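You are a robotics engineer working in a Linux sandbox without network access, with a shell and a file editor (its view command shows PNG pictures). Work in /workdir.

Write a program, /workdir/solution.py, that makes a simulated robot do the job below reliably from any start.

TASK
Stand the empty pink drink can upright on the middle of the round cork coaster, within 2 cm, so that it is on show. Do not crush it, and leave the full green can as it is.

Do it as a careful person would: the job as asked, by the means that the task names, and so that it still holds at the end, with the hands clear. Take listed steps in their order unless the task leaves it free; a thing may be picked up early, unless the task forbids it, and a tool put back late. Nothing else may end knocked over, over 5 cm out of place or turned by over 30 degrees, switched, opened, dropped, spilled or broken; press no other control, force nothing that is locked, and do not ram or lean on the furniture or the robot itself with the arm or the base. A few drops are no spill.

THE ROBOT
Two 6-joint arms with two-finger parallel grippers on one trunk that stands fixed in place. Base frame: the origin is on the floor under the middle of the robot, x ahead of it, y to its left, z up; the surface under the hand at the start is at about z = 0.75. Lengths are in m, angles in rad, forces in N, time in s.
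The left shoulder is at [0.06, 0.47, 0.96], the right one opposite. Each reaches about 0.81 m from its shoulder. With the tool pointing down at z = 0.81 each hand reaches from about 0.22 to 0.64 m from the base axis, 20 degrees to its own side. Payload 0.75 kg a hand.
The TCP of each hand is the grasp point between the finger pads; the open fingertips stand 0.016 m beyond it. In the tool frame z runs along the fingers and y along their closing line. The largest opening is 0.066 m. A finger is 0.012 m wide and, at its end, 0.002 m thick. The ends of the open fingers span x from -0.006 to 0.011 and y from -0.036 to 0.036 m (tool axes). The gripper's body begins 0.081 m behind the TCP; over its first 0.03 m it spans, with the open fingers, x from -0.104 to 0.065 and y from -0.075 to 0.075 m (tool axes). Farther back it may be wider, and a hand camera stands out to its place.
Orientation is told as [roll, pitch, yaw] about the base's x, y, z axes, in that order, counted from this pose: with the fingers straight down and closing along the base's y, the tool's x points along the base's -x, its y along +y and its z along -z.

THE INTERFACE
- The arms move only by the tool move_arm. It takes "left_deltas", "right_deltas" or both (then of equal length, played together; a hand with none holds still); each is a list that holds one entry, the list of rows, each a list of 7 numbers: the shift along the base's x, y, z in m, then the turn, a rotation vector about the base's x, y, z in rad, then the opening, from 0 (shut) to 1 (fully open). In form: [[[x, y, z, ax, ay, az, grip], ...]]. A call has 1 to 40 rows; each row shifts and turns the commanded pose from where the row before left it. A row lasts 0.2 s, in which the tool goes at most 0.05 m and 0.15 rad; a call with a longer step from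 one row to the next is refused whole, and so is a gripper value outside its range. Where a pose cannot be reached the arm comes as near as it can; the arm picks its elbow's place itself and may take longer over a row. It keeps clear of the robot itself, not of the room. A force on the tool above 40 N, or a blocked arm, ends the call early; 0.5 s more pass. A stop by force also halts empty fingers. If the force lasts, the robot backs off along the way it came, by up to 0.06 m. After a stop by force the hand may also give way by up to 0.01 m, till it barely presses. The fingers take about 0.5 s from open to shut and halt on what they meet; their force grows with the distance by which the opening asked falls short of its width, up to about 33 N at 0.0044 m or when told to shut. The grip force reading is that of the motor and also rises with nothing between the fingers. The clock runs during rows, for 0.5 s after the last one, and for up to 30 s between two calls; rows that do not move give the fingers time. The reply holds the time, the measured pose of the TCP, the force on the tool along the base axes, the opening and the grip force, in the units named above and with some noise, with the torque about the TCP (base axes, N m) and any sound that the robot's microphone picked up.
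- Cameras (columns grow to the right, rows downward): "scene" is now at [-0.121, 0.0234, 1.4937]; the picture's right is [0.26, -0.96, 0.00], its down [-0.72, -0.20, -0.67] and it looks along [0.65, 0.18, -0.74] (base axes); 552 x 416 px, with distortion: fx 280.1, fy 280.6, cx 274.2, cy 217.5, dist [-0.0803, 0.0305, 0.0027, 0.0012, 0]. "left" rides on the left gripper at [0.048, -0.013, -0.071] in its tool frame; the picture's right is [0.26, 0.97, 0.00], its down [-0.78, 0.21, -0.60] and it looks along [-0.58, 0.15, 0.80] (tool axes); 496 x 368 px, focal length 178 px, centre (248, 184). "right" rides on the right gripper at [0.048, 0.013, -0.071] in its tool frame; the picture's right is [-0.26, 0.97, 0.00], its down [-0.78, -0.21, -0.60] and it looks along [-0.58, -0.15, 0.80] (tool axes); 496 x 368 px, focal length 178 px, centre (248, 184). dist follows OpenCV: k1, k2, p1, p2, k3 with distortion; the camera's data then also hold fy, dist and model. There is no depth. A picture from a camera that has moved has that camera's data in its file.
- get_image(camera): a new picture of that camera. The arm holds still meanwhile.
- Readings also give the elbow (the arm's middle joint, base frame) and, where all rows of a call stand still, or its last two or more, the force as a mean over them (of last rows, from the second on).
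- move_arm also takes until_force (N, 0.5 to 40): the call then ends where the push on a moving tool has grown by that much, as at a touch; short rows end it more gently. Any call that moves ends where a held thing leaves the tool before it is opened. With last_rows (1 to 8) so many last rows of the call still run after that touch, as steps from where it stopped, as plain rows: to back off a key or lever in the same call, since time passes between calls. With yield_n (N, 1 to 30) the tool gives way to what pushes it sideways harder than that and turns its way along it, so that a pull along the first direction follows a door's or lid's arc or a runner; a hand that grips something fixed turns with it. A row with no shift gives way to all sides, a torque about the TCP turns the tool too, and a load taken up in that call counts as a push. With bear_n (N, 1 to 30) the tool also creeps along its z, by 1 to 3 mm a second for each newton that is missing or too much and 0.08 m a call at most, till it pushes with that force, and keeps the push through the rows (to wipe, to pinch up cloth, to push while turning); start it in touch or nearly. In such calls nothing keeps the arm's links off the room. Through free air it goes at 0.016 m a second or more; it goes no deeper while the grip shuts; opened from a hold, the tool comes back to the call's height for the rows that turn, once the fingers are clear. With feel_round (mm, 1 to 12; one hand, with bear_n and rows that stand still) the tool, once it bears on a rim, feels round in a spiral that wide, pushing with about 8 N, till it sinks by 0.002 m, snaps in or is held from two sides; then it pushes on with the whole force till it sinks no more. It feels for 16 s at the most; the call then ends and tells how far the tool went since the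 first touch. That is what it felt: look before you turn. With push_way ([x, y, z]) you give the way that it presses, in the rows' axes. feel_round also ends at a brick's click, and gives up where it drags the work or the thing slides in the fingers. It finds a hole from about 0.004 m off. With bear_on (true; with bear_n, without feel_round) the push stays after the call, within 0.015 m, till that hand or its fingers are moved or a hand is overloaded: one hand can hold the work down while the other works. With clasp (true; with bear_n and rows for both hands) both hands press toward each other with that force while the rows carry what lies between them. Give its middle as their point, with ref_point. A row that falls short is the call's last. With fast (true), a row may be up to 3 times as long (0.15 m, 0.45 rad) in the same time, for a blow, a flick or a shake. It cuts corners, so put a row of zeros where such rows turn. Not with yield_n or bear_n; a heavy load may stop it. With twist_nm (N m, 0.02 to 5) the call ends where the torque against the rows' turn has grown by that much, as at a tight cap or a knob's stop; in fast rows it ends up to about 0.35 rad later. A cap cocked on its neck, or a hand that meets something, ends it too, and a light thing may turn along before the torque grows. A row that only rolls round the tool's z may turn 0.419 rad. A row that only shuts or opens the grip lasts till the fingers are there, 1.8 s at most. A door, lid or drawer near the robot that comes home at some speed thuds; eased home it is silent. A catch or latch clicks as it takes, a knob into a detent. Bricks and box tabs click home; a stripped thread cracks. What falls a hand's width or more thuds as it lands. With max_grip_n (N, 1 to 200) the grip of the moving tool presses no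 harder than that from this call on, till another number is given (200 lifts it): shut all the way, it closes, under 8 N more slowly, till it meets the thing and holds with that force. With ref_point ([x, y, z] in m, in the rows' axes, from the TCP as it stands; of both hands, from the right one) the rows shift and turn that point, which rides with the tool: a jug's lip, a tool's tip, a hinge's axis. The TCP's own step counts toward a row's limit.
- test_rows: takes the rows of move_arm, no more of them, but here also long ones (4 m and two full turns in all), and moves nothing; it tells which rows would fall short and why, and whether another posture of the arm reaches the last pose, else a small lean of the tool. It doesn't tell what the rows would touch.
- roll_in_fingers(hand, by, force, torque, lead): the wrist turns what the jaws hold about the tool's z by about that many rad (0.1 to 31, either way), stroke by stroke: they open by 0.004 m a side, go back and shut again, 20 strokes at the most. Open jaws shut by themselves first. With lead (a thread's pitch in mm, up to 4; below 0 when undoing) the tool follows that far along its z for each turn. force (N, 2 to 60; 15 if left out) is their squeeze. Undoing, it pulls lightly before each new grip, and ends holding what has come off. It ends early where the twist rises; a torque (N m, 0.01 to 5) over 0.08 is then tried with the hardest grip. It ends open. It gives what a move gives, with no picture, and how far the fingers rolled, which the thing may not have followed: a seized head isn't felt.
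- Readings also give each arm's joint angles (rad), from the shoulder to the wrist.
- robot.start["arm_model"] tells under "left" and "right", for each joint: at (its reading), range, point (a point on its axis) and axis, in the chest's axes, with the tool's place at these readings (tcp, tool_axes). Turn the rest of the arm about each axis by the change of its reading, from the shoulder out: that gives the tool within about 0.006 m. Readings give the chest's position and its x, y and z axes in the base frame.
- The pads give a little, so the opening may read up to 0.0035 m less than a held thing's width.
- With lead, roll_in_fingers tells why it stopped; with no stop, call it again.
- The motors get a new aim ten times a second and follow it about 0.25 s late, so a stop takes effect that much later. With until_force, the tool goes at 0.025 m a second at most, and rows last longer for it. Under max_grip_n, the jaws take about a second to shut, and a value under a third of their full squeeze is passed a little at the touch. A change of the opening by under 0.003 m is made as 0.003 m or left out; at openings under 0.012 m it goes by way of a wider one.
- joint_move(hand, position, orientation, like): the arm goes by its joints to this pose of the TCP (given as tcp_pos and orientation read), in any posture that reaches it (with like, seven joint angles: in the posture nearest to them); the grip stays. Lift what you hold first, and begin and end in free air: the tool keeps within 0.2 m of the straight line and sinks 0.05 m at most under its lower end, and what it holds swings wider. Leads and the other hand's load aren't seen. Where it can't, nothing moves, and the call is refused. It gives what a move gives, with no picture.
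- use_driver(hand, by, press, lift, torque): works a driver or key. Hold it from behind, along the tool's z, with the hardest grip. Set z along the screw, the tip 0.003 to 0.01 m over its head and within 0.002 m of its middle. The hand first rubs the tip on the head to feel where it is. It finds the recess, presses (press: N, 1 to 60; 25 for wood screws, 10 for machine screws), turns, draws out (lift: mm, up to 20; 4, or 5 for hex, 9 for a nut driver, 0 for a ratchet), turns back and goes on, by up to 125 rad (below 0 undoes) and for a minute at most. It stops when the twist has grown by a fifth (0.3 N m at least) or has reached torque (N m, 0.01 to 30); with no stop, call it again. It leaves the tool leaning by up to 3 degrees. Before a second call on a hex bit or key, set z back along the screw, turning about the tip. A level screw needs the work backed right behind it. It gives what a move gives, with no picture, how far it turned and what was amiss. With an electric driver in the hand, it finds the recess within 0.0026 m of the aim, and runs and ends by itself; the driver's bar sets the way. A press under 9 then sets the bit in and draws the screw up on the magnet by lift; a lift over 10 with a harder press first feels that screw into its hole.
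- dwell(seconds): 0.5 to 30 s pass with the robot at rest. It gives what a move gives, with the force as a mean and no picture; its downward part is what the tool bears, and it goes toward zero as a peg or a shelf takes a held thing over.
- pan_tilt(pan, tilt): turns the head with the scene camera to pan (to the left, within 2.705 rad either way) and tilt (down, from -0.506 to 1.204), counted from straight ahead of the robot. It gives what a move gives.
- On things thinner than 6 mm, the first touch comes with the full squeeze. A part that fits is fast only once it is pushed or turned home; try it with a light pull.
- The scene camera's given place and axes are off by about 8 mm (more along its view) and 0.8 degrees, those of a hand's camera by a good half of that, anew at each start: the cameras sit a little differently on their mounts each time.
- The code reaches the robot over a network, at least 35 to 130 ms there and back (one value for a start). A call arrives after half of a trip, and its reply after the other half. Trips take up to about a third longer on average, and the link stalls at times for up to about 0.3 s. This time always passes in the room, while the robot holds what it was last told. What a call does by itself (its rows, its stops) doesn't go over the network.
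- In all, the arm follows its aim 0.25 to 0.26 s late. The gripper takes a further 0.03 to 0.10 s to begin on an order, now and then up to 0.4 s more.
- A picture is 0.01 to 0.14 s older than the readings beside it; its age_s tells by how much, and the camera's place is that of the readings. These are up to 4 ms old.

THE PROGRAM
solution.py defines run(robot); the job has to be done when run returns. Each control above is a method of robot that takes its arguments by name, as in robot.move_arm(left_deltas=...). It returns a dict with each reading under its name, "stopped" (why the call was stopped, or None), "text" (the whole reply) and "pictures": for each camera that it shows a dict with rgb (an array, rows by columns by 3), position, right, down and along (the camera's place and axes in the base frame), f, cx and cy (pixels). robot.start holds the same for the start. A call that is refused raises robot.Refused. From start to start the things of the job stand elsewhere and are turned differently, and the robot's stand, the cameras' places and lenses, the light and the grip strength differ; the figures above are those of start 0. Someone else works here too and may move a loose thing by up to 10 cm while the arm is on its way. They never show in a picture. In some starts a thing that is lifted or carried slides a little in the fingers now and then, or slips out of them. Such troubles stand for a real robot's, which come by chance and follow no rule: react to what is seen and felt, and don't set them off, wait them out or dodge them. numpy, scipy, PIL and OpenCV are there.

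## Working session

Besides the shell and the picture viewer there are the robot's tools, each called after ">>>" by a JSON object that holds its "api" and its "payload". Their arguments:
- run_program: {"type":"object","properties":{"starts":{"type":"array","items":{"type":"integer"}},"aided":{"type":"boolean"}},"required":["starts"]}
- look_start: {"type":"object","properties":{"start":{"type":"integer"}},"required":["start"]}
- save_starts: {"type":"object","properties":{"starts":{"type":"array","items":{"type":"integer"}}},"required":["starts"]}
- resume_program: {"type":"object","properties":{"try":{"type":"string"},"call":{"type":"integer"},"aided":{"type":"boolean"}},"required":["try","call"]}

Start 0 reads:
clock: 0.0
left_tcp_pos: [0.391, 0.1487, 0.9519]
left_orientation: [0.009, 0.009, -0.002]
left_wrist_force: [0.0, -0.2, -0.6]
left_wrist_torque: [0.02, 0.02, 0.01]
left_finger_gap: 0.0661
left_gripper_force: 0.1
left_joint angles: [0.771, 0.394, 0.0, 1.386, 0.0, 1.374, 0.768]
left_elbow: [0.1822, 0.3509, 1.214]
right_tcp_pos: [0.3594, -0.2144, 1.0518]
right_orientation: [-0.004, 0.009, 0.002]
right_wrist_force: [0.1, -0.2, -0.1]
right_wrist_torque: [0.0, 0.01, 0.0]
right_finger_gap: 0.0661
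right_gripper_force: 0.0
right_joint angles: [0.705, 0.122, 0.0, 1.447, 0.003, 1.583, 0.703]
right_elbow: [0.133, -0.4081, 1.251]
chest position: [-0.0001, 0.0001, 0.96]
chest axes: [[1.0, 0.0, 0.0], [0.0, 1.0, 0.0], [0.0, 0.0, 1.0]]
head pan, tilt: [0.267, 0.836]
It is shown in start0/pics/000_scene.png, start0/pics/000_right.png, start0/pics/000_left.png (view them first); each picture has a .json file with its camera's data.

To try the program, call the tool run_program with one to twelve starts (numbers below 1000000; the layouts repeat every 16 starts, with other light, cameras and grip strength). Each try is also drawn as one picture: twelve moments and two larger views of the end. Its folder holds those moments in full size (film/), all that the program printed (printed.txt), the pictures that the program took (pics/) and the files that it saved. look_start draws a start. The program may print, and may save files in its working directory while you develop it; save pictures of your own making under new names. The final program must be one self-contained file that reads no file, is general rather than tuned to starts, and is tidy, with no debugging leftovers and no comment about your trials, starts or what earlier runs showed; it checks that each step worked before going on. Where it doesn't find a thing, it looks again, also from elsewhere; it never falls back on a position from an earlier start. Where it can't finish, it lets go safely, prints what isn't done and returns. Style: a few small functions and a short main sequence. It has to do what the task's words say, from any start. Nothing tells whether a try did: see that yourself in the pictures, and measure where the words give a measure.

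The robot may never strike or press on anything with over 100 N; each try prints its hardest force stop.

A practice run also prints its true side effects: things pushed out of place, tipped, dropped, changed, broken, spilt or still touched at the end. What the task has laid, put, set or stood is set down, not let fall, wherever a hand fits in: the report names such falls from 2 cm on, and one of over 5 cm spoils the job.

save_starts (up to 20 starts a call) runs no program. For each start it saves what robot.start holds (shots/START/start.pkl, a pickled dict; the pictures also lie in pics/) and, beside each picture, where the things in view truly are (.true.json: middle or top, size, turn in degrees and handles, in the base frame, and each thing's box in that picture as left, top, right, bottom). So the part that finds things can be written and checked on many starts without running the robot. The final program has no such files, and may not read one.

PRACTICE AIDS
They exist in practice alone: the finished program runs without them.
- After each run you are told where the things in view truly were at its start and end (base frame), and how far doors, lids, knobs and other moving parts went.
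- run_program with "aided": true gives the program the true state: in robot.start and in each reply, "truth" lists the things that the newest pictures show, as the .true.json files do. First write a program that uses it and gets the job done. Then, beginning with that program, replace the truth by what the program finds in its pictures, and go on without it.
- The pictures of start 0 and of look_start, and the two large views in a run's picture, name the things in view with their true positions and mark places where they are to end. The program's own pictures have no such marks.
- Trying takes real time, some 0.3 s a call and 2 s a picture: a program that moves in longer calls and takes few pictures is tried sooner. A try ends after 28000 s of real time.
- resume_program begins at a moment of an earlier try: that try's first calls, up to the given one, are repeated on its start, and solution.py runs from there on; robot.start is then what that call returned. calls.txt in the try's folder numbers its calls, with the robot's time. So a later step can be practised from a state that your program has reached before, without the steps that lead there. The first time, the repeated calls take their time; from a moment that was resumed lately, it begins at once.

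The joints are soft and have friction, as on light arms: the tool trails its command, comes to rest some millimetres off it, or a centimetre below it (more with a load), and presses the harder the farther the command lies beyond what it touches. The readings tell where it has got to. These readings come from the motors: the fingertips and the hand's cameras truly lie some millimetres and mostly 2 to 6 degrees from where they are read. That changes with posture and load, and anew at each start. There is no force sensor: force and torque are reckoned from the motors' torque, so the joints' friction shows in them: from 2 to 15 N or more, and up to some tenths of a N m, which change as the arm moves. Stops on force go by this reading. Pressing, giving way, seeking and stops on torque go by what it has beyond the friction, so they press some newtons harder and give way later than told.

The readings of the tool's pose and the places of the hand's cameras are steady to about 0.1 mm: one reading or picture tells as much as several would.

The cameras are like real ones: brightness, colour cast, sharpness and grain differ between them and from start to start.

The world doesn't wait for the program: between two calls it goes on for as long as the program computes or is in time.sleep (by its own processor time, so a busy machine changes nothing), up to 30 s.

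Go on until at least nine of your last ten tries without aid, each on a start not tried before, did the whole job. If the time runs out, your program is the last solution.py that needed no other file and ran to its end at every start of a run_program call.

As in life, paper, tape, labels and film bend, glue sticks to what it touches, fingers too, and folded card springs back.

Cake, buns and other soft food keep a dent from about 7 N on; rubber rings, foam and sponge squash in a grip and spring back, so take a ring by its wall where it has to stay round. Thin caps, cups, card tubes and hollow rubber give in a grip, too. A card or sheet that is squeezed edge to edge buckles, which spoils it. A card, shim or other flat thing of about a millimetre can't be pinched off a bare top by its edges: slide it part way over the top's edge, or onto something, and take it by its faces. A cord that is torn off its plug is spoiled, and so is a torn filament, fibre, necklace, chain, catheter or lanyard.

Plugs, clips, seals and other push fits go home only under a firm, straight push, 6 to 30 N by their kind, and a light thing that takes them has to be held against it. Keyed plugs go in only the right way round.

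```bash
cd /workdir; ls -laR . | head -50; cat start0/pics/*.json; nproc; free -g; python3 -c "import cv2, numpy, scipy; print(cv2.__version__, numpy.__version__, scipy.__version__)"
```

```text
.:
total 16
drwxr-xr-x  4 agent agent 4096 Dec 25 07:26 .
drwxr-xr-x 22 root  root  4096 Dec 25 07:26 ..
drwxr-xr-x  2 agent agent 4096 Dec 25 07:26 pics
drwxr-xr-x  3 agent agent 4096 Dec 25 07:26 start0

./pics:
total 8
drwxr-xr-x 2 agent agent 4096 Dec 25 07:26 .
drwxr-xr-x 4 agent agent 4096 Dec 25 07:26 ..

./start0:
total 12
drwxr-xr-x 3 agent agent 4096 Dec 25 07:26 .
drwxr-xr-x 4 agent agent 4096 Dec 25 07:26 ..
drwxr-xr-x 2 agent agent 4096 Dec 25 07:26 pics

./start0/pics:
total 1036
drwxr-xr-x 2 agent agent   4096 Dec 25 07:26 .
drwxr-xr-x 3 agent agent   4096 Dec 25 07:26 ..
-rw-r--r-- 1 agent agent    195 Jan  1  1970 000_left.json
-rw-r--r-- 1 agent agent 304356 Jan  1  1970 000_left.png
-rw-r--r-- 1 agent agent    201 Jan  1  1970 000_right.json
-rw-r--r-- 1 agent agent 298731 Jan  1  1970 000_right.png
-rw-r--r-- 1 agent agent    275 Jan  1  1970 000_scene.json
-rw-r--r-- 1 agent agent 432324 Jan  1  1970 000_scene.png
{"position": [0.3439, 0.1355, 1.0229], "right": [-0.2557, 0.9667, 0.0106], "down": [0.7809, 0.2, 0.5917], "along": [0.5699, 0.1596, -0.8061], "f": 177.9, "cx": 248.0, "cy": 184.0, "age_s": 0.046}{"position": [0.3124, -0.2021, 1.1225], "right": [0.2539, 0.9673, -0.0065], "down": [0.7813, -0.2011, 0.5908], "along": [0.5701, -0.1551, -0.8068], "f": 177.9, "cx": 248.0, "cy": 184.0, "age_s": 0.037}{"position": [-0.121, 0.0234, 1.4937], "right": [0.2633, -0.9647, 0.0], "down": [-0.7155, -0.1953, -0.6707], "along": [0.647, 0.1766, -0.7417], "f": 280.1, "cx": 274.2, "cy": 217.5, "fy": 280.6, "dist": [-0.0803, 0.0305, 0.0027, 0.0012, 0], "model": "radial",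 "age_s": 0.055}2
               total        used        free      shared  buff/cache   available
Mem:               3           0           3           0           0           3
Swap:              0           0           0
4.12.0 2.3.5 1.16.1
```

View /workdir/start0/pics/000_scene.png

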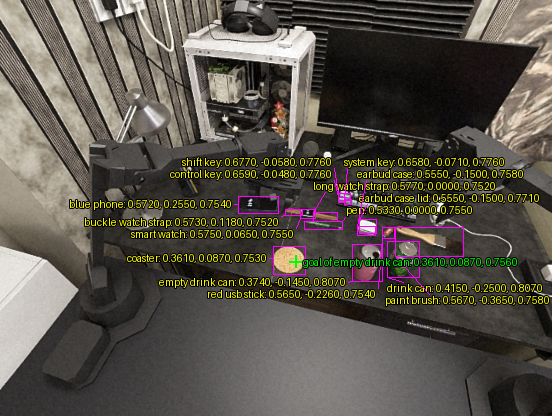

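View /workdir/start0/pics/000_right.png

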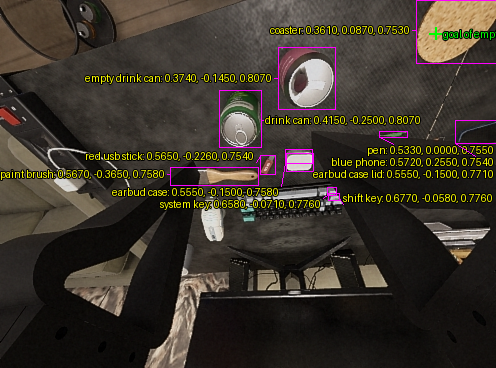

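View /workdir/start0/pics/000_left.png

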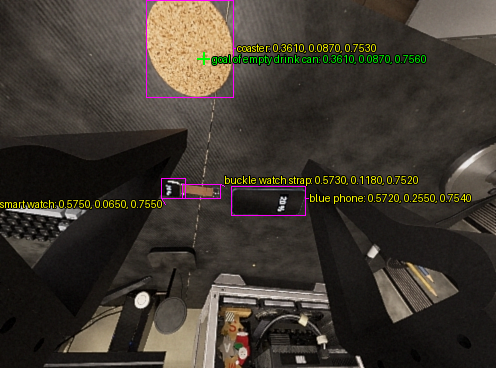

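>>> {"api": "save_starts", "payload": {"starts": [0,1,2,3,4,5,6,7,8,9,10,11,12,13,14,15]}}

```text
shots/0: start.pkl, pics/000_scene.true.json, pics/000_right.true.json, pics/000_left.true.json
shots/1: start.pkl, pics/000_scene.true.json, pics/000_right.true.json, pics/000_left.true.json
shots/2: start.pkl, pics/000_scene.true.json, pics/000_right.true.json, pics/000_left.true.json
shots/3: start.pkl, pics/000_scene.true.json, pics/000_right.true.json, pics/000_left.true.json
shots/4: start.pkl, pics/000_scene.true.json, pics/000_right.true.json, pics/000_left.true.json
shots/5: start.pkl, pics/000_scene.true.json, pics/000_right.true.json, pics/000_left.true.json
shots/6: start.pkl, pics/000_scene.true.json, pics/000_right.true.json, pics/000_left.true.json
shots/7: start.pkl, pics/000_scene.true.json, pics/000_right.true.json, pics/000_left.true.json
shots/8: start.pkl, pics/000_scene.true.json, pics/000_right.true.json, pics/000_left.true.json
shots/9: start.pkl, pics/000_scene.true.json, pics/000_right.true.json, pics/000_left.true.json
shots/10: start.pkl, pics/000_scene.true.json, pics/000_right.true.json, pics/000_left.true.json
shots/11: start.pkl, pics/000_scene.true.json, pics/000_right.true.json, pics/000_left.true.json
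shots/12: start.pkl, pics/000_scene.true.json, pics/000_right.true.json, pics/000_left.true.json
shots/13: start.pkl, pics/000_scene.true.json, pics/000_right.true.json, pics/000_left.true.json
shots/14: start.pkl, pics/000_scene.true.json, pics/000_right.true.json, pics/000_left.true.json
shots/15: start.pkl, pics/000_scene.true.json, pics/000_right.true.json, pics/000_left.true.json
```

```bash
cd /workdir; ls shots/0 shots/0/pics; cat shots/0/pics/000_scene.true.json; python3 -c "
import pickle
s=pickle.load(open('shots/0/start.pkl','rb'))
for k,v in s.items():
    if k=='pictures':
        for c,p in v.items(): print(c,{a:(b if a!='rgb' else b.shape) for a,b in p.items()})
    else: print(k,repr(v))
"
```

```text
shots/0:
pics
start.pkl

shots/0/pics:
000_left.json
000_left.png
000_left.true.json
000_right.json
000_right.png
000_right.true.json
000_scene.json
000_scene.png
000_scene.true.json
{"time_s": 0.0, "things": [{"name": "empty drink can", "centre": [0.374, -0.145, 0.807], "size": [0.066, 0.064, 0.115], "yaw": -16.0, "tilt": 0, "foot_top_z": [0.75, 0.865], "box": [352, 244, 382, 281]}, {"name": "coaster", "top": [0.361, 0.087, 0.756], "size": [0.08, 0.08], "yaw": 117.0}, {"name": "coaster", "centre": [0.361, 0.087, 0.753], "size": [0.1, 0.1, 0.006], "yaw": 117.0, "tilt": 0, "foot_top_z": [0.75, 0.756], "box": [273, 246, 305, 274]}, {"name": "drink can", "centre": [0.415, -0.25, 0.807], "size": [0.066, 0.066, 0.115], "yaw": -90.0, "tilt": 0, "foot_top_z": [0.75, 0.865], "box": [387, 241, 419, 277]}, {"name": "buckle watch strap", "centre": [0.573, 0.118, 0.752], "moves": "turns", "axis": [-1.0, -0.03, 0.0], "pivot": [0.574, 0.088, 0.752], "now": 0.9, "shut_open": [-20.0, 75.0], "box": [285, 209, 302, 215]}, {"name": "smart watch", "centre": [0.575, 0.065, 0.755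], "size": [0.037, 0.043, 0.01], "yaw": 2.0, "tilt": 0, "foot_top_z": [0.75, 0.76], "box": [300, 209, 315, 218]}, {"name": "pen", "centre": [0.533, 0.0, 0.755], "size": [0.142, 0.012, 0.01], "yaw": -88.0, "tilt": 0, "foot_top_z": [0.75, 0.76], "box": [304, 221, 342, 229]}, {"name": "blue phone", "centre": [0.572, 0.255, 0.754], "size": [0.071, 0.147, 0.008], "yaw": 11.0, "tilt": 0, "foot_top_z": [0.75, 0.758], "box": [238, 196, 278, 213]}, {"name": "long watch strap", "centre": [0.577, 0.0, 0.752], "moves": "turns", "axis": [1.0, 0.03, 0.0], "pivot": [0.576, 0.042, 0.752], "now": 0.8, "shut_open": [-20.0, 75.0], "box": [313, 212, 337, 221]}, {"name": "earbud case lid", "centre": [0.555, -0.15, 0.771], "handles": [[0.534, -0.147, 0.771]], "moves": "turns", "axis": [0.14, 0.99, 0.0], "pivot": [0.577, -0.153, 0.766], "now": -0.0, "shut_open": [0.0, 105.0], "box": [359, 219, 376, 233]}, {"name": "earbud case", "centre": [0.555, -0.15, 0.758], "size": [0.058, 0.044, 0.016], "yaw": -98.0, "tilt": 0, "foot_top_z": [0.75, 0.766], "box": [357, 226, 375, 235]}, {"name": "red usb stick", "centre": [0.565, -0.226, 0.754], "size": [0.008, 0.018, 0.042], "yaw": 45.0, "tilt": 90, "foot_top_z": [0.75, 0.758], "box": [382, 227, 394, 238]}, {"name": "control key", "centre": [0.659, -0.048, 0.776], "handles": [[0.658, -0.048, 0.781]], "moves": "slides", "axis": [0.0, 0.0, -1.0], "now": -0.0, "shut_open": [0.0, 0.004], "box": [338, 197, 345, 202]}, {"name": "system key", "centre": [0.658, -0.071, 0.776], "handles": [[0.657, -0.071, 0.781]], "moves": "slides", "axis": [0.0, 0.0, -1.0], "now": -0.0, "shut_open": [0.0, 0.004], "box": [344, 199, 351, 204]}, {"name": "paint brush", "centre": [0.567, -0.365, 0.758], "size": [0.22, 0.051, 0.017], "yaw": -99.0, "tilt": 0, "foot_top_z": [0.75, 0.767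], "handles": [[0.577, -0.301, 0.758]], "box": [395, 227, 463, 256]}, {"name": "shift key", "centre": [0.677, -0.058, 0.776], "handles": [[0.677, -0.058, 0.782]], "moves": "slides", "axis": [0.0, 0.0, -1.0], "now": -0.0, "shut_open": [0.0, 0.004], "box": [338, 193, 350, 200]}]}stopped None
text 'clock: 0.0\nleft_tcp_pos: [0.391, 0.1487, 0.9519]\nleft_orientation: [0.009, 0.009, -0.002]\nleft_wrist_force: [0.0, -0.2, -0.6]\nleft_wrist_torque: [0.02, 0.02, 0.01]\nleft_finger_gap: 0.0661\nleft_gripper_force: 0.1\nleft_joint angles: [0.771, 0.394, 0.0, 1.386, 0.0, 1.374, 0.768]\nleft_elbow: [0.1822, 0.3509, 1.214]\nright_tcp_pos: [0.3594, -0.2144, 1.0518]\nright_orientation: [-0.004, 0.009, 0.002]\nright_wrist_force: [0.1, -0.2, -0.1]\nright_wrist_torque: [0.0, 0.01, 0.0]\nright_finger_gap: 0.0661\nright_gripper_force: 0.0\nright_joint angles: [0.705, 0.122, 0.0, 1.447, 0.003, 1.583, 0.703]\nright_elbow: [0.133, -0.4081, 1.251]\nchest position: [-0.0001, 0.0001, 0.96]\nchest axes: [[1.0, 0.0, 0.0], [0.0, 1.0, 0.0], [0.0, 0.0, 1.0]]\nhead pan, tilt: [0.267, 0.836]'
clock 0.0
left_tcp_pos [0.391, 0.1487, 0.9519]
left_orientation [0.009, 0.009, -0.002]
left_wrist_force [0.0, -0.2, -0.6]
left_wrist_torque [0.02, 0.02, 0.01]
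left_finger_gap 0.0661
left_gripper_force 0.1
left_joint angles [0.771, 0.394, 0.0, 1.386, 0.0, 1.374, 0.768]
left_elbow [0.1822, 0.3509, 1.214]
right_tcp_pos [0.3594, -0.2144, 1.0518]
right_orientation [-0.004, 0.009, 0.002]
right_wrist_force [0.1, -0.2, -0.1]
right_wrist_torque [0.0, 0.01, 0.0]
right_finger_gap 0.0661
right_gripper_force 0.0
right_joint angles [0.705, 0.122, 0.0, 1.447, 0.003, 1.583, 0.703]
right_elbow [0.133, -0.4081, 1.251]
chest position [-0.0001, 0.0001, 0.96]
chest axes [[1.0, 0.0, 0.0], [0.0, 1.0, 0.0], [0.0, 0.0, 1.0]]
head pan, tilt [0.267, 0.836]
scene {'position': array([-0.121 ,  0.0234,  1.4937]), 'right': array([ 0.2633, -0.9647,  0.    ]), 'down': array([-0.7155, -0.1953, -0.6707]), 'along': array([ 0.647 ,  0.1766, -0.7417]), 'f': 280.1, 'cx': 274.2, 'cy': 217.5, 'fy': 280.6, 'dist': array([-0.0803,  0.0305,  0.0027,  0.0012,  0.    ]), 'model': 'radial', 'age_s': 0.055, 'rgb': (416, 552, 3)}
right {'position': array([ 0.3124, -0.2021,  1.1225]), 'right': array([ 0.2539,  0.9673, -0.0065]), 'down': array([ 0.7813, -0.2011,  0.5908]), 'along': array([ 0.5701, -0.1551, -0.8068]), 'f': 177.9, 'cx': 248.0, 'cy': 184.0, 'age_s': 0.037, 'rgb': (368, 496, 3)}
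left {'position': array([0.3439, 0.1355, 1.0229]), 'right': array([-0.2557,  0.9667,  0.0106]), 'down': array([0.7809, 0.2   , 0.5917]), 'along': array([ 0.5699,  0.1596, -0.8061]), 'f': 177.9, 'cx': 248.0, 'cy': 184.0, 'age_s': 0.046, 'rgb': (368, 496, 3)}
arm_model {'left': {'at': [0.77091, 0.39444, 0.0, 1.38614, 0.0, 1.3734, 0.76882], 'range': [[-3.05433, 3.05433], [-1.81514, 1.22173], [0.0, 0.0], [0.03491, 3.10669], [-3.05433, 3.05433], [-1.8326, 2.19911], [-3.05433, 3.05433]], 'point': [[0.06, 0.47, -0.048], [0.06, 0.47, 0.0], [0.06, 0.47, 0.0], [0.1821, 0.3514, 0.2541], [0.3225, 0.2151, 0.2124], [0.3926, 0.1469, 0.1916], [0.3917, 0.1478, 0.0869]], 'axis': [[0.0, 0.0, -1.0], [0.6968, 0.7173, 0.0], [0.0, 0.0, 0.0], [0.6968, 0.7173, 0.0], [-0.7016, 0.6815, 0.2082], [0.6968, 0.7173, 0.0], [0.0089, -0.0087, 0.9999]], 'slides': [False, False, False, False, False, False, False], 'tcp': [0.3909, 0.1486, -0.0081], 'tool_axes': [[-1.0, 0.0013, 0.0081], [0.0014, 1.0, 0.0087], [-0.0081, 0.0087, -0.9999]]}, 'right': {'at': [0.70511, 0.12147, 0.0, 1.44635, 0.00297, 1.58336, 0.70319], 'range': [[-3.05433, 3.05433], [-1.81514, 1.22173], [0.0, 0.0], [0.03491, 3.10669], [-3.05433, 3.05433], [-1.8326, 2.19911], [-3.05433, 3.05433]], 'point': [[0.06, -0.47, -0.0481], [0.06, -0.47, 0.0], [0.06, -0.47, 0.0], [0.1327, -0.4081, 0.2906], [0.285, -0.2785, 0.2912], [0.3611, -0.2137, 0.2915], [0.3602, -0.2141, 0.1867]], 'axis': [[0.0, 0.0, 1.0], [-0.6482, 0.7615, 0.0], [0.0, 0.0, 0.0], [-0.6482, 0.7615, 0.0], [0.7615, 0.6481, 0.003], [-0.6482, 0.7615, 0.0029], [-0.0092, -0.004, -1.0]], 'slides': [False, False, False, False, False, False, False], 'tcp': [0.3594, -0.2145, 0.0917], 'tool_axes': [[-1.0, -0.0011, 0.0084], [-0.0012, 1.0, -0.004], [-0.0084, -0.004, -1.0]]}}
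```

```bash
cd /workdir; cat > summ.py <<'E'
import json,pickle,sys,glob
import numpy as np, cv2
for s in sorted(int(p.split('/')[-1]) for p in glob.glob('shots/*')):
    st=pickle.load(open(f'shots/{s}/start.pkl','rb'))
    th={}
    for c in ['scene','left','right']:
        for t in json.load(open(f'shots/{s}/pics/000_{c}.true.json'))['things']:
            th.setdefault((t['name'],'top' in t),t)
    print('==',s,st['left_tcp_pos'],st['right_tcp_pos'],st['head pan, tilt'],st['chest position'])
    for (n,_),t in th.items():
        if ('can' in n or 'coaster' in n): print('   ',{k:v for k,v in t.items()})
    print('    others:',[(n,t.get('centre')) for (n,_),t in th.items() if not('can' in n or 'coaster' in n or 'key' in n or 'strap' in n)])
E
python3 summ.py
python3 - <<'E'
import cv2,numpy as np
for k in range(4):
    ims=[cv2.imread(f'/workdir/shots/{s}/pics/000_scene.png') for s in range(4*k,4*k+4)]
    ims=[cv2.resize(i,(828,624),interpolation=cv2.INTER_CUBIC) for i in ims]
    cv2.imwrite(f'/tmp/m{k}.png',np.vstack([np.hstack(ims[:2]),np.hstack(ims[2:])]))
E
```

```text
== 0 [0.391, 0.1487, 0.9519] [0.3594, -0.2144, 1.0518] [0.267, 0.836] [-0.0001, 0.0001, 0.96]
    {'name': 'empty drink can', 'centre': [0.374, -0.145, 0.807], 'size': [0.066, 0.064, 0.115], 'yaw': -16.0, 'tilt': 0, 'foot_top_z': [0.75, 0.865], 'box': [352, 244, 382, 281]}
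    {'name': 'coaster', 'top': [0.361, 0.087, 0.756], 'size': [0.08, 0.08], 'yaw': 117.0}
    {'name': 'coaster', 'centre': [0.361, 0.087, 0.753], 'size': [0.1, 0.1, 0.006], 'yaw': 117.0, 'tilt': 0, 'foot_top_z': [0.75, 0.756], 'box': [273, 246, 305, 274]}
    {'name': 'drink can', 'centre': [0.415, -0.25, 0.807], 'size': [0.066, 0.066, 0.115], 'yaw': -90.0, 'tilt': 0, 'foot_top_z': [0.75, 0.865], 'box': [387, 241, 419, 277]}
    others: [('smart watch', [0.575, 0.065, 0.755]), ('pen', [0.533, 0.0, 0.755]), ('blue phone', [0.572, 0.255, 0.754]), ('earbud case lid', [0.555, -0.15, 0.771]), ('earbud case', [0.555, -0.15, 0.758]), ('red usb stick', [0.565, -0.226, 0.754]), ('paint brush', [0.567, -0.365, 0.758])]
== 1 [0.3217, 0.3592, 1.0151] [0.393, -0.6075, 0.9353] [0.3, 0.801] [0.0, 0.0001, 0.9601]
    {'name': 'empty drink can', 'centre': [0.5, 0.104, 0.807], 'size': [0.066, 0.064, 0.115], 'yaw': -74.0, 'tilt': 0, 'foot_top_z': [0.75, 0.865], 'box': [295, 215, 318, 253]}
    {'name': 'coaster', 'top': [0.438, 0.246, 0.756], 'size': [0.08, 0.08], 'yaw': -86.0}
    {'name': 'coaster', 'centre': [0.438, 0.246, 0.753], 'size': [0.1, 0.1, 0.006], 'yaw': -86.0, 'tilt': 0, 'foot_top_z': [0.75, 0.756], 'box': [242, 237, 272, 262]}
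    others: [('socket block switch', [0.378, -0.7, 0.791]), ('mouse dock plug', [0.534, -0.7, 0.805]), ('mouse dock lead', [0.603, -0.607, 0.763]), ('paint brush', [0.617, -0.365, 0.758]), ('desk lamp', [0.546, 0.642, 0.955]), ('blue pencil', [0.629, 0.549, 0.819]), ('blue phone', [0.622, 0.255, 0.754]), ('yellow pencil', [0.642, 0.548, 0.828]), ('pen pot', [0.628, 0.535, 0.799]), ('white computer mouse', [0.749, -0.409, 0.802]), ('secondary mouse button', [0.775, -0.428, 0.821]), ('mouse charging dock', [0.74, -0.415, 0.771])]
== 2 [0.3185, 0.3215, 1.0067] [0.3472, -0.0686, 0.9728] [0.51, 0.977] [0.0001, -0.0, 0.9601]
    {'name': 'empty drink can', 'centre': [0.385, -0.016, 0.807], 'size': [0.066, 0.064, 0.115], 'yaw': -168.0, 'tilt': 0, 'foot_top_z': [0.75, 0.865], 'box': [361, 205, 393, 241]}
    {'name': 'coaster', 'top': [0.382, 0.246, 0.756], 'size': [0.08, 0.08], 'yaw': -21.0}
    {'name': 'drink can', 'centre': [0.415, -0.202, 0.807], 'size': [0.066, 0.066, 0.115], 'yaw': -90.0, 'tilt': 0, 'foot_top_z': [0.75, 0.865], 'box': [422, 225, 461, 260]}
    {'name': 'coaster', 'centre': [0.382, 0.246, 0.753], 'size': [0.1, 0.1, 0.006], 'yaw': -21.0, 'tilt': 0, 'foot_top_z': [0.75, 0.756], 'box': [283, 189, 313, 213]}
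    others: [('pen', [0.533, 0.0, 0.755]), ('earbud case lid', [0.555, -0.15, 0.771]), ('earbud case', [0.555, -0.15, 0.758]), ('smart watch', [0.575, 0.065, 0.755]), ('red usb stick', [0.565, -0.226, 0.754]), ('blue phone', [0.572, 0.255, 0.754]), ('space bar', [0.654, -0.167, 0.776])]
== 3 [0.3531, 0.2248, 1.0795] [0.2836, -0.062, 1.0627] [-0.014, 1.021] [0.0, -0.0, 0.9599]
    {'name': 'empty drink can', 'centre': [0.436, -0.056, 0.807], 'size': [0.066, 0.064, 0.115], 'yaw': -117.0, 'tilt': 0, 'foot_top_z': [0.75, 0.865], 'box': [279, 167, 297, 198]}
    {'name': 'coaster', 'top': [0.337, 0.192, 0.756], 'size': [0.08, 0.08], 'yaw': 129.0}
    {'name': 'drink can', 'centre': [0.415, -0.184, 0.807], 'size': [0.066, 0.066, 0.115], 'yaw': -90.0, 'tilt': 0, 'foot_top_z': [0.75, 0.865], 'box': [312, 170, 334, 201]}
    {'name': 'coaster', 'centre': [0.337, 0.192, 0.753], 'size': [0.1, 0.1, 0.006], 'yaw': 129.0, 'tilt': 0, 'foot_top_z': [0.75, 0.756], 'box': [207, 202, 234, 226]}
    others: [('blue phone', [0.572, 0.255, 0.754]), ('pen', [0.533, 0.0, 0.755]), ('earbud case lid', [0.555, -0.15, 0.771]), ('smart watch', [0.575, 0.065, 0.755]), ('earbud case', [0.555, -0.15, 0.758])]
== 4 [0.3692, 0.4455, 1.013] [0.2841, 0.0545, 0.9486] [0.346, 1.049] [-0.0, -0.0, 0.9598]
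    {'name': 'empty drink can', 'centre': [0.31, 0.147, 0.807], 'size': [0.066, 0.064, 0.115], 'yaw': -73.0, 'tilt': 0, 'foot_top_z': [0.75, 0.865], 'box': [276, 184, 297, 217]}
    {'name': 'coaster', 'top': [0.45, 0.295, 0.756], 'size': [0.08, 0.08], 'yaw': 93.0}
    {'name': 'drink can', 'centre': [0.415, -0.066, 0.807], 'size': [0.066, 0.066, 0.115], 'yaw': -90.0, 'tilt': 0, 'foot_top_z': [0.75, 0.865], 'box': [341, 177, 366, 210]}
    {'name': 'coaster', 'centre': [0.45, 0.295, 0.753], 'size': [0.1, 0.1, 0.006], 'yaw': 93.0, 'tilt': 0, 'foot_top_z': [0.75, 0.756], 'box': [248, 161, 273, 181]}
    others: [('pen', [0.533, 0.1, 0.755]), ('blue phone', [0.572, 0.355, 0.754]), ('earbud case lid', [0.555, -0.05, 0.771]), ('earbud case', [0.555, -0.05, 0.758]), ('blue pencil', [0.579, 0.649, 0.819]), ('desk lamp', [0.496, 0.742, 0.955]), ('yellow pencil', [0.592, 0.648, 0.828]), ('pen pot', [0.578, 0.635, 0.799]), ('smart watch', [0.575, 0.165, 0.755])]
== 5 [0.3521, 0.2254, 1.0444] [0.2747, -0.0916, 1.0753] [0.347, 0.934] [-0.0, 0.0001, 0.96]
    {'name': 'empty drink can', 'centre': [0.486, -0.107, 0.807], 'size': [0.066, 0.064, 0.115], 'yaw': 105.0, 'tilt': 0, 'foot_top_z': [0.75, 0.865], 'box': [351, 194, 377, 226]}
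    {'name': 'coaster', 'top': [0.435, 0.193, 0.756], 'size': [0.08, 0.08], 'yaw': 19.0}
    {'name': 'coaster', 'centre': [0.435, 0.193, 0.753], 'size': [0.1, 0.1, 0.006], 'yaw': 19.0, 'tilt': 0, 'foot_top_z': [0.75, 0.756], 'box': [266, 198, 292, 218]}
    {'name': 'drink can', 'centre': [0.396, -0.2, 0.807], 'size': [0.066, 0.066, 0.115], 'yaw': -90.0, 'tilt': 0, 'foot_top_z': [0.75, 0.865], 'box': [373, 220, 404, 253]}
    others: [('pen', [0.583, 0.1, 0.755]), ('smart watch', [0.625, 0.165, 0.755]), ('blue phone', [0.622, 0.355, 0.754])]
== 6 [0.407, 0.2904, 1.0086] [0.3856, -0.6294, 1.0021] [-0.152, 0.89] [0.0001, 0.0002, 0.9598]
    {'name': 'empty drink can', 'centre': [0.485, 0.065, 0.807], 'size': [0.066, 0.064, 0.115], 'yaw': 57.0, 'tilt': 0, 'foot_top_z': [0.75, 0.865], 'box': [214, 191, 237, 223]}
    {'name': 'coaster', 'top': [0.439, 0.213, 0.756], 'size': [0.08, 0.08], 'yaw': -24.0}
    {'name': 'coaster', 'centre': [0.439, 0.213, 0.753], 'size': [0.1, 0.1, 0.006], 'yaw': -24.0, 'tilt': 0, 'foot_top_z': [0.75, 0.756], 'box': [175, 220, 202, 243]}
    others: [('socket block switch', [0.378, -0.65, 0.791]), ('mouse dock plug', [0.534, -0.65, 0.805]), ('blue phone', [0.622, 0.305, 0.754]), ('mouse dock lead', [0.603, -0.557, 0.763]), ('smart watch', [0.625, 0.115, 0.755]), ('pen', [0.583, 0.05, 0.755]), ('blue pencil', [0.629, 0.599, 0.819]), ('yellow pencil', [0.642, 0.598, 0.828]), ('pen pot', [0.628, 0.585, 0.799]), ('desk lamp', [0.546, 0.692, 0.955])]
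== 7 [0.29, -0.0031, 0.9939] [0.404, -0.4076, 1.046] [-0.555, 0.67] [-0.0001, -0.0001, 0.9598]
    {'name': 'empty drink can', 'centre': [0.382, -0.254, 0.807], 'size': [0.066, 0.064, 0.115], 'yaw': -22.0, 'tilt': 0, 'foot_top_z': [0.75, 0.865], 'box': [239, 259, 260, 292]}
    {'name': 'coaster', 'top': [0.445, -0.095, 0.756], 'size': [0.08, 0.08], 'yaw': 178.0}
    {'name': 'drink can', 'centre': [0.415, -0.352, 0.807], 'size': [0.066, 0.066, 0.115], 'yaw': -90.0, 'tilt': 0, 'foot_top_z': [0.75, 0.865], 'box': [260, 243, 278, 273]}
    {'name': 'coaster', 'centre': [0.445, -0.095, 0.753], 'size': [0.1, 0.1, 0.006], 'yaw': 178.0, 'tilt': 0, 'foot_top_z': [0.75, 0.756], 'box': [190, 280, 218, 305]}
    others: [('paint brush', [0.567, -0.365, 0.758]), ('pen', [0.533, 0.0, 0.755]), ('earbud case lid', [0.555, -0.15, 0.771]), ('smart watch', [0.575, 0.065, 0.755]), ('mouse dock lead', [0.553, -0.607, 0.763]), ('red usb stick', [0.565, -0.226, 0.754]), ('earbud case', [0.555, -0.15, 0.758]), ('white computer mouse', [0.699, -0.409, 0.802]), ('mouse dock plug', [0.484, -0.7, 0.805])]
== 8 [0.4129, 0.4132, 0.9758] [0.2887, 0.0093, 0.9503] [0.291, 1.04] [0.0001, -0.0002, 0.9599]
    {'name': 'empty drink can', 'centre': [0.36, 0.046, 0.807], 'size': [0.066, 0.064, 0.115], 'yaw': -170.0, 'tilt': 0, 'foot_top_z': [0.75, 0.865], 'box': [298, 180, 321, 213]}
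    {'name': 'coaster', 'top': [0.472, 0.247, 0.756], 'size': [0.08, 0.08], 'yaw': -19.0}
    {'name': 'drink can', 'centre': [0.465, -0.155, 0.807], 'size': [0.066, 0.066, 0.115], 'yaw': -90.0, 'tilt': 0, 'foot_top_z': [0.75, 0.865], 'box': [358, 170, 385, 203]}
    {'name': 'coaster', 'centre': [0.472, 0.247, 0.753], 'size': [0.1, 0.1, 0.006], 'yaw': -19.0, 'tilt': 0, 'foot_top_z': [0.75, 0.756], 'box': [251, 161, 276, 181]}
    others: [('desk lamp', [0.546, 0.692, 0.955]), ('blue pencil', [0.629, 0.599, 0.819]), ('blue phone', [0.622, 0.305, 0.754]), ('yellow pencil', [0.642, 0.598, 0.828]), ('pen pot', [0.628, 0.585, 0.799]), ('pen', [0.583, 0.05, 0.755]), ('earbud case lid', [0.605, -0.1, 0.771]), ('earbud case', [0.605, -0.1, 0.758]), ('desk lamp switch', [0.486, 0.74, 0.772]), ('smart watch', [0.625, 0.115, 0.755])]
== 9 [0.4621, 0.3183, 1.0093] [0.3513, -0.0465, 1.0194] [0.332, 0.977] [0.0001, 0.0001, 0.9601]
    {'name': 'empty drink can', 'centre': [0.297, -0.039, 0.807], 'size': [0.066, 0.064, 0.115], 'yaw': 92.0, 'tilt': 0, 'foot_top_z': [0.75, 0.865], 'box': [337, 221, 369, 260]}
    {'name': 'coaster', 'top': [0.365, 0.201, 0.756], 'size': [0.08, 0.08], 'yaw': -10.0}
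    {'name': 'drink can', 'centre': [0.415, -0.169, 0.807], 'size': [0.066, 0.066, 0.115], 'yaw': -90.0, 'tilt': 0, 'foot_top_z': [0.75, 0.865], 'box': [389, 199, 423, 237]}
    {'name': 'coaster', 'centre': [0.365, 0.201, 0.753], 'size': [0.1, 0.1, 0.006], 'yaw': -10.0, 'tilt': 0, 'foot_top_z': [0.75, 0.756], 'box': [259, 198, 292, 225]}
    others: [('blue phone', [0.572, 0.255, 0.754]), ('yellow pencil', [0.592, 0.548, 0.828]), ('blue pencil', [0.579, 0.549, 0.819]), ('pen pot', [0.578, 0.535, 0.799]), ('pen', [0.533, 0.0, 0.755]), ('earbud case lid', [0.555, -0.15, 0.771]), ('earbud case', [0.555, -0.15, 0.758]), ('desk lamp', [0.496, 0.642, 0.955]), ('smart watch', [0.575, 0.065, 0.755]), ('red usb stick', [0.565, -0.226, 0.754])]
== 10 [0.3765, 0.1826, 1.006] [0.3281, -0.1336, 1.0269] [0.286, 0.874] [-0.0, 0.0, 0.96]
    {'name': 'empty drink can', 'centre': [0.556, -0.103, 0.807], 'size': [0.066, 0.064, 0.115], 'yaw': 77.0, 'tilt': 0, 'foot_top_z': [0.75, 0.865], 'box': [354, 193, 379, 226]}
    {'name': 'coaster', 'top': [0.43, 0.061, 0.756], 'size': [0.08, 0.08], 'yaw': 35.0}
    {'name': 'drink can', 'centre': [0.467, -0.25, 0.807], 'size': [0.066, 0.066, 0.115], 'yaw': -90.0, 'tilt': 0, 'foot_top_z': [0.75, 0.865], 'box': [397, 222, 428, 257]}
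    {'name': 'coaster', 'centre': [0.43, 0.061, 0.753], 'size': [0.1, 0.1, 0.006], 'yaw': 35.0, 'tilt': 0, 'foot_top_z': [0.75, 0.756], 'box': [297, 225, 327, 249]}
    others: [('pen', [0.633, 0.05, 0.755]), ('smart watch', [0.675, 0.115, 0.755]), ('blue phone', [0.672, 0.305, 0.754]), ('earbud case lid', [0.655, -0.1, 0.771]), ('red usb stick', [0.665, -0.176, 0.754])]
== 11 [0.3376, 0.1072, 1.0227] [0.3785, -0.1775, 0.9795] [-0.023, 1.042] [-0.0001, -0.0, 0.9599]
    {'name': 'empty drink can', 'centre': [0.477, -0.102, 0.807], 'size': [0.066, 0.064, 0.115], 'yaw': 23.0, 'tilt': 0, 'foot_top_z': [0.75, 0.865], 'box': [285, 141, 306, 176]}
    {'name': 'coaster', 'top': [0.482, 0.076, 0.756], 'size': [0.08, 0.08], 'yaw': 76.0}
    {'name': 'drink can', 'centre': [0.465, -0.235, 0.807], 'size': [0.066, 0.066, 0.115], 'yaw': -90.0, 'tilt': 0, 'foot_top_z': [0.75, 0.865], 'box': [322, 143, 347, 178]}
    {'name': 'coaster', 'centre': [0.482, 0.076, 0.753], 'size': [0.1, 0.1, 0.006], 'yaw': 76.0, 'tilt': 0, 'foot_top_z': [0.75, 0.756], 'box': [231, 159, 258, 181]}
    others: [('earbud case lid', [0.605, -0.15, 0.771]), ('earbud case', [0.605, -0.15, 0.758]), ('red usb stick', [0.615, -0.226, 0.754]), ('pen', [0.583, 0.0, 0.755]), ('paint brush', [0.617, -0.365, 0.758]), ('space bar', [0.704, -0.167, 0.776]), ('smart watch', [0.625, 0.065, 0.755])]
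== 12 [0.3542, 0.3992, 1.0726] [0.288, -0.0298, 1.0078] [0.593, 1.005] [0.0001, -0.0001, 0.96]
    {'name': 'empty drink can', 'centre': [0.369, 0.076, 0.807], 'size': [0.066, 0.064, 0.115], 'yaw': -82.0, 'tilt': 0, 'foot_top_z': [0.75, 0.865], 'box': [354, 191, 387, 231]}
    {'name': 'coaster', 'top': [0.34, 0.202, 0.756], 'size': [0.08, 0.08], 'yaw': 128.0}
    {'name': 'drink can', 'centre': [0.415, -0.089, 0.807], 'size': [0.066, 0.066, 0.115], 'yaw': -90.0, 'tilt': 0, 'foot_top_z': [0.75, 0.865], 'box': [414, 207, 453, 246]}
    {'name': 'coaster', 'centre': [0.34, 0.202, 0.753], 'size': [0.1, 0.1, 0.006], 'yaw': 128.0, 'tilt': 0, 'foot_top_z': [0.75, 0.756], 'box': [306, 195, 339, 224]}
    others: [('earbud case lid', [0.555, -0.1, 0.771]), ('pen', [0.533, 0.05, 0.755]), ('earbud case', [0.555, -0.1, 0.758]), ('desk lamp', [0.496, 0.692, 0.955]), ('blue pencil', [0.579, 0.599, 0.819]), ('yellow pencil', [0.592, 0.598, 0.828]), ('blue phone', [0.572, 0.305, 0.754]), ('red usb stick', [0.565, -0.176, 0.754]), ('pen pot', [0.578, 0.585, 0.799]), ('smart watch', [0.575, 0.115, 0.755])]
== 13 [0.3295, 0.1301, 0.9851] [0.3222, -0.1462, 1.0497] [0.293, 0.792] [0.0001, 0.0, 0.96]
    {'name': 'empty drink can', 'centre': [0.424, -0.131, 0.807], 'size': [0.066, 0.064, 0.115], 'yaw': 67.0, 'tilt': 0, 'foot_top_z': [0.75, 0.865], 'box': [355, 243, 383, 278]}
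    {'name': 'coaster', 'top': [0.474, 0.087, 0.756], 'size': [0.08, 0.08], 'yaw': 12.0}
    {'name': 'coaster', 'centre': [0.474, 0.087, 0.753], 'size': [0.1, 0.1, 0.006], 'yaw': 12.0, 'tilt': 0, 'foot_top_z': [0.75, 0.756], 'box': [292, 234, 319, 255]}
    {'name': 'drink can', 'centre': [0.514, -0.2, 0.807], 'size': [0.066, 0.066, 0.115], 'yaw': -90.0, 'tilt': 0, 'foot_top_z': [0.75, 0.865], 'box': [379, 228, 404, 261]}
    others: [('pen', [0.583, 0.1, 0.755]), ('smart watch', [0.625, 0.165, 0.755]), ('earbud case lid', [0.605, -0.05, 0.771]), ('earbud case', [0.605, -0.05, 0.758]), ('red usb stick', [0.615, -0.126, 0.754]), ('paint brush', [0.617, -0.265, 0.758]), ('blue phone', [0.622, 0.355, 0.754])]
== 14 [0.3722, 0.342, 1.0604] [0.2896, 0.01, 0.9879] [0.476, 0.789] [-0.0, 0.0001, 0.9599]
    {'name': 'empty drink can', 'centre': [0.382, 0.092, 0.807], 'size': [0.066, 0.064, 0.115], 'yaw': -73.0, 'tilt': 0, 'foot_top_z': [0.75, 0.865], 'box': [323, 245, 349, 280]}
    {'name': 'coaster', 'top': [0.398, 0.222, 0.756], 'size': [0.08, 0.08], 'yaw': 4.0}
    {'name': 'drink can', 'centre': [0.415, -0.17, 0.807], 'size': [0.066, 0.066, 0.115], 'yaw': -90.0, 'tilt': 0, 'foot_top_z': [0.75, 0.865], 'box': [406, 269, 441, 305]}
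    {'name': 'coaster', 'centre': [0.398, 0.222, 0.753], 'size': [0.1, 0.1, 0.006], 'yaw': 4.0, 'tilt': 0, 'foot_top_z': [0.75, 0.756], 'box': [286, 244, 314, 267]}
    others: [('pen', [0.533, 0.0, 0.755]), ('smart watch', [0.575, 0.065, 0.755]), ('blue phone', [0.572, 0.255, 0.754]), ('earbud case lid', [0.555, -0.15, 0.771]), ('desk lamp', [0.496, 0.642, 0.955]), ('blue pencil', [0.579, 0.549, 0.819]), ('yellow pencil', [0.592, 0.548, 0.828]), ('earbud case', [0.555, -0.15, 0.758]), ('pen pot', [0.578, 0.535, 0.799])]
== 15 [0.3617, 0.3861, 1.0553] [0.2878, 0.0311, 0.9717] [0.59, 0.789] [0.0001, 0.0, 0.9601]
    {'name': 'empty drink can', 'centre': [0.372, 0.102, 0.807], 'size': [0.066, 0.064, 0.115], 'yaw': 106.0, 'tilt': 0, 'foot_top_z': [0.75, 0.865], 'box': [337, 253, 365, 289]}
    {'name': 'coaster', 'top': [0.436, 0.34, 0.756], 'size': [0.08, 0.08], 'yaw': 14.0}
    {'name': 'drink can', 'centre': [0.415, -0.143, 0.807], 'size': [0.066, 0.066, 0.115], 'yaw': -90.0, 'tilt': 0, 'foot_top_z': [0.75, 0.865], 'box': [417, 281, 455, 318]}
    {'name': 'coaster', 'centre': [0.436, 0.34, 0.753], 'size': [0.1, 0.1, 0.006], 'yaw': 14.0, 'tilt': 0, 'foot_top_z': [0.75, 0.756], 'box': [281, 227, 308, 248]}
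    others: [('pen', [0.533, 0.1, 0.755]), ('earbud case lid', [0.555, -0.05, 0.771]), ('earbud case', [0.555, -0.05, 0.758]), ('blue phone', [0.572, 0.355, 0.754]), ('red usb stick', [0.565, -0.126, 0.754]), ('smart watch', [0.575, 0.165, 0.755]), ('blue pencil', [0.579, 0.649, 0.819]), ('yellow pencil', [0.592, 0.648, 0.828])]
```

View /tmp/m0.png

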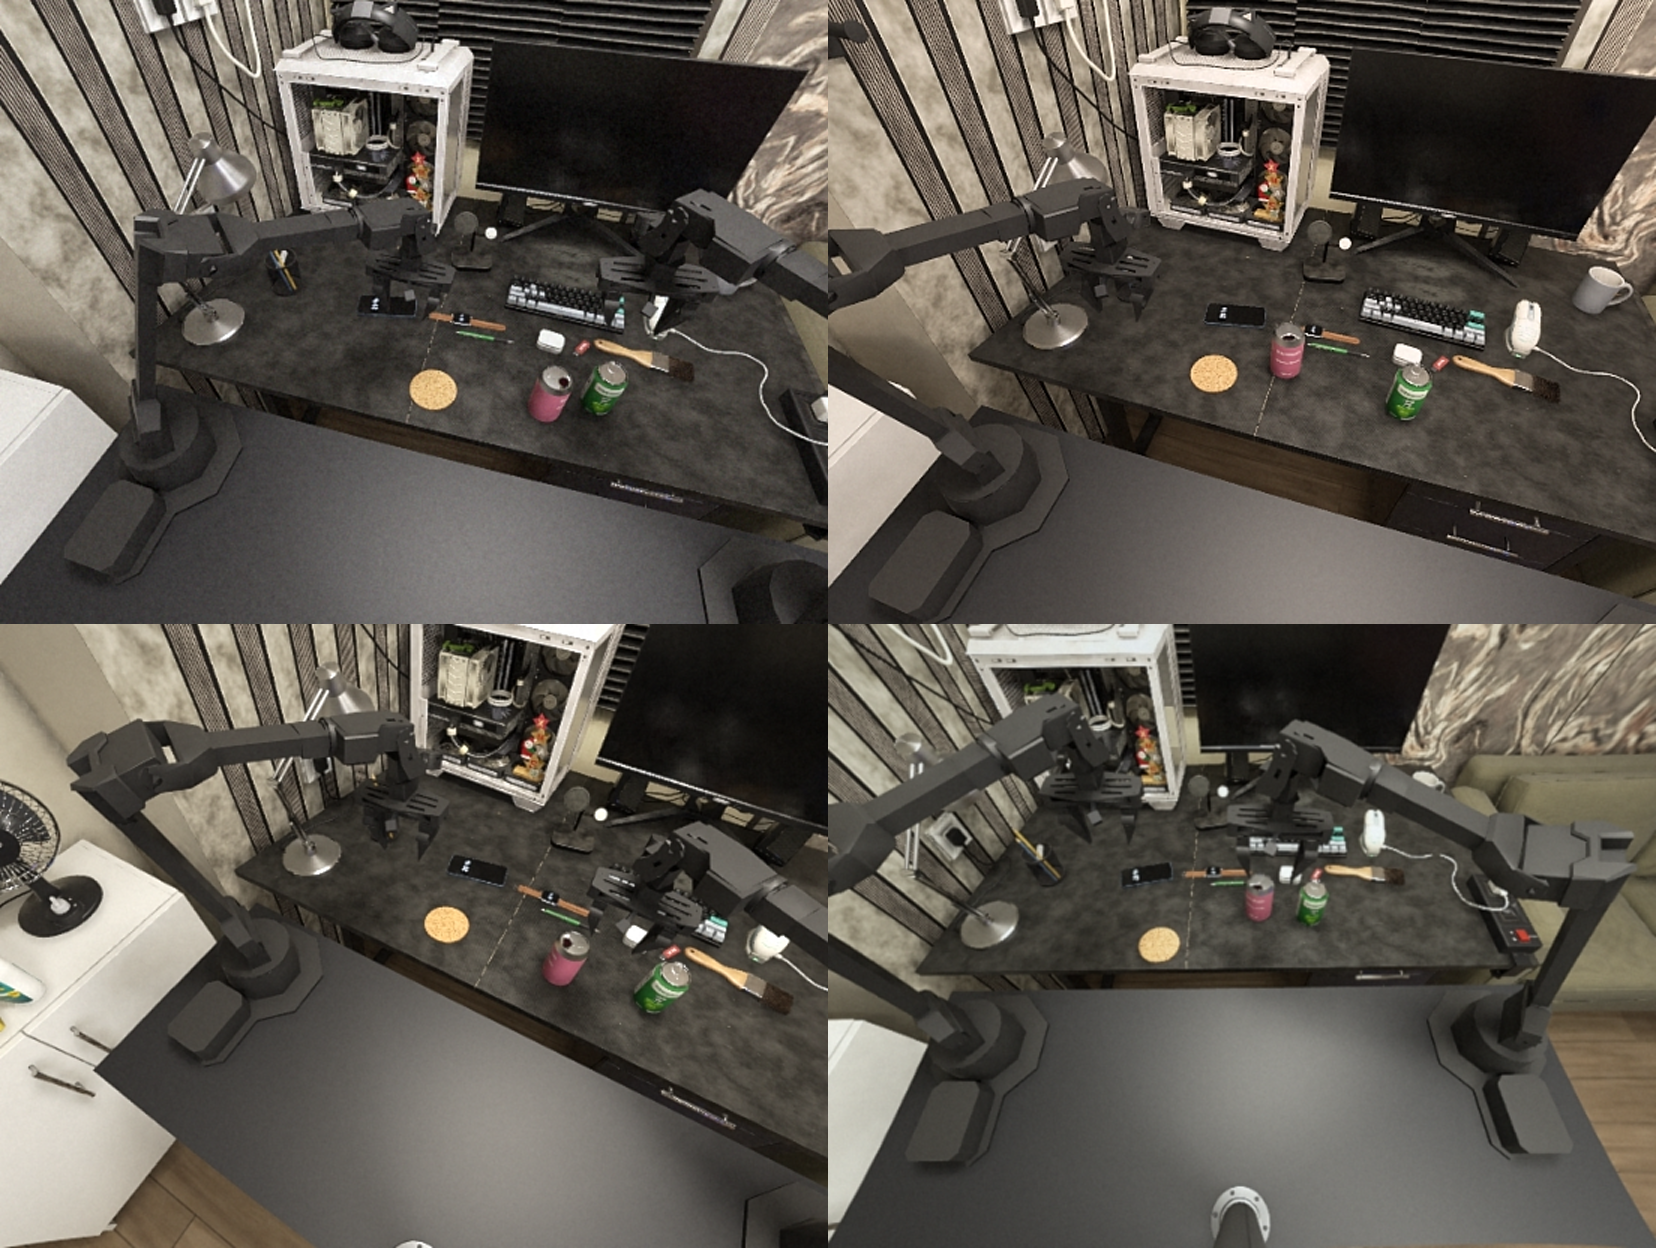

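```bash
cd /workdir; python3 - <<'E'
import cv2,numpy as np,json
tiles=[]
for s in range(16):
    for c in ['right','left']:
        for t in json.load(open(f'shots/{s}/pics/000_{c}.true.json'))['things']:
            if t['name']=='empty drink can' and 'box' in t:
                im=cv2.imread(f'shots/{s}/pics/000_{c}.png')
                l,tp,r,b=t['box']; cx,cy=(l+r)//2,(tp+b)//2; h=max(r-l,b-tp)//2+8
                im=cv2.copyMakeBorder(im,200,200,200,200,cv2.BORDER_CONSTANT)
                cr=cv2.resize(im[cy-h+200:cy+h+200,cx-h+200:cx+h+200],(400,400),interpolation=cv2.INTER_CUBIC)
                cv2.putText(cr,f"{s}{c} yaw{t['yaw']}",(5,20),0,0.7,(0,255,255),2)
                tiles.append(cr)
print(len(tiles))
while len(tiles)%4: tiles.append(tiles[0]*0)
cv2.imwrite('/tmp/t.png',np.vstack([np.hstack(tiles[i:i+4]) for i in range(0,len(tiles),4)]))
E
```

```text
27
```

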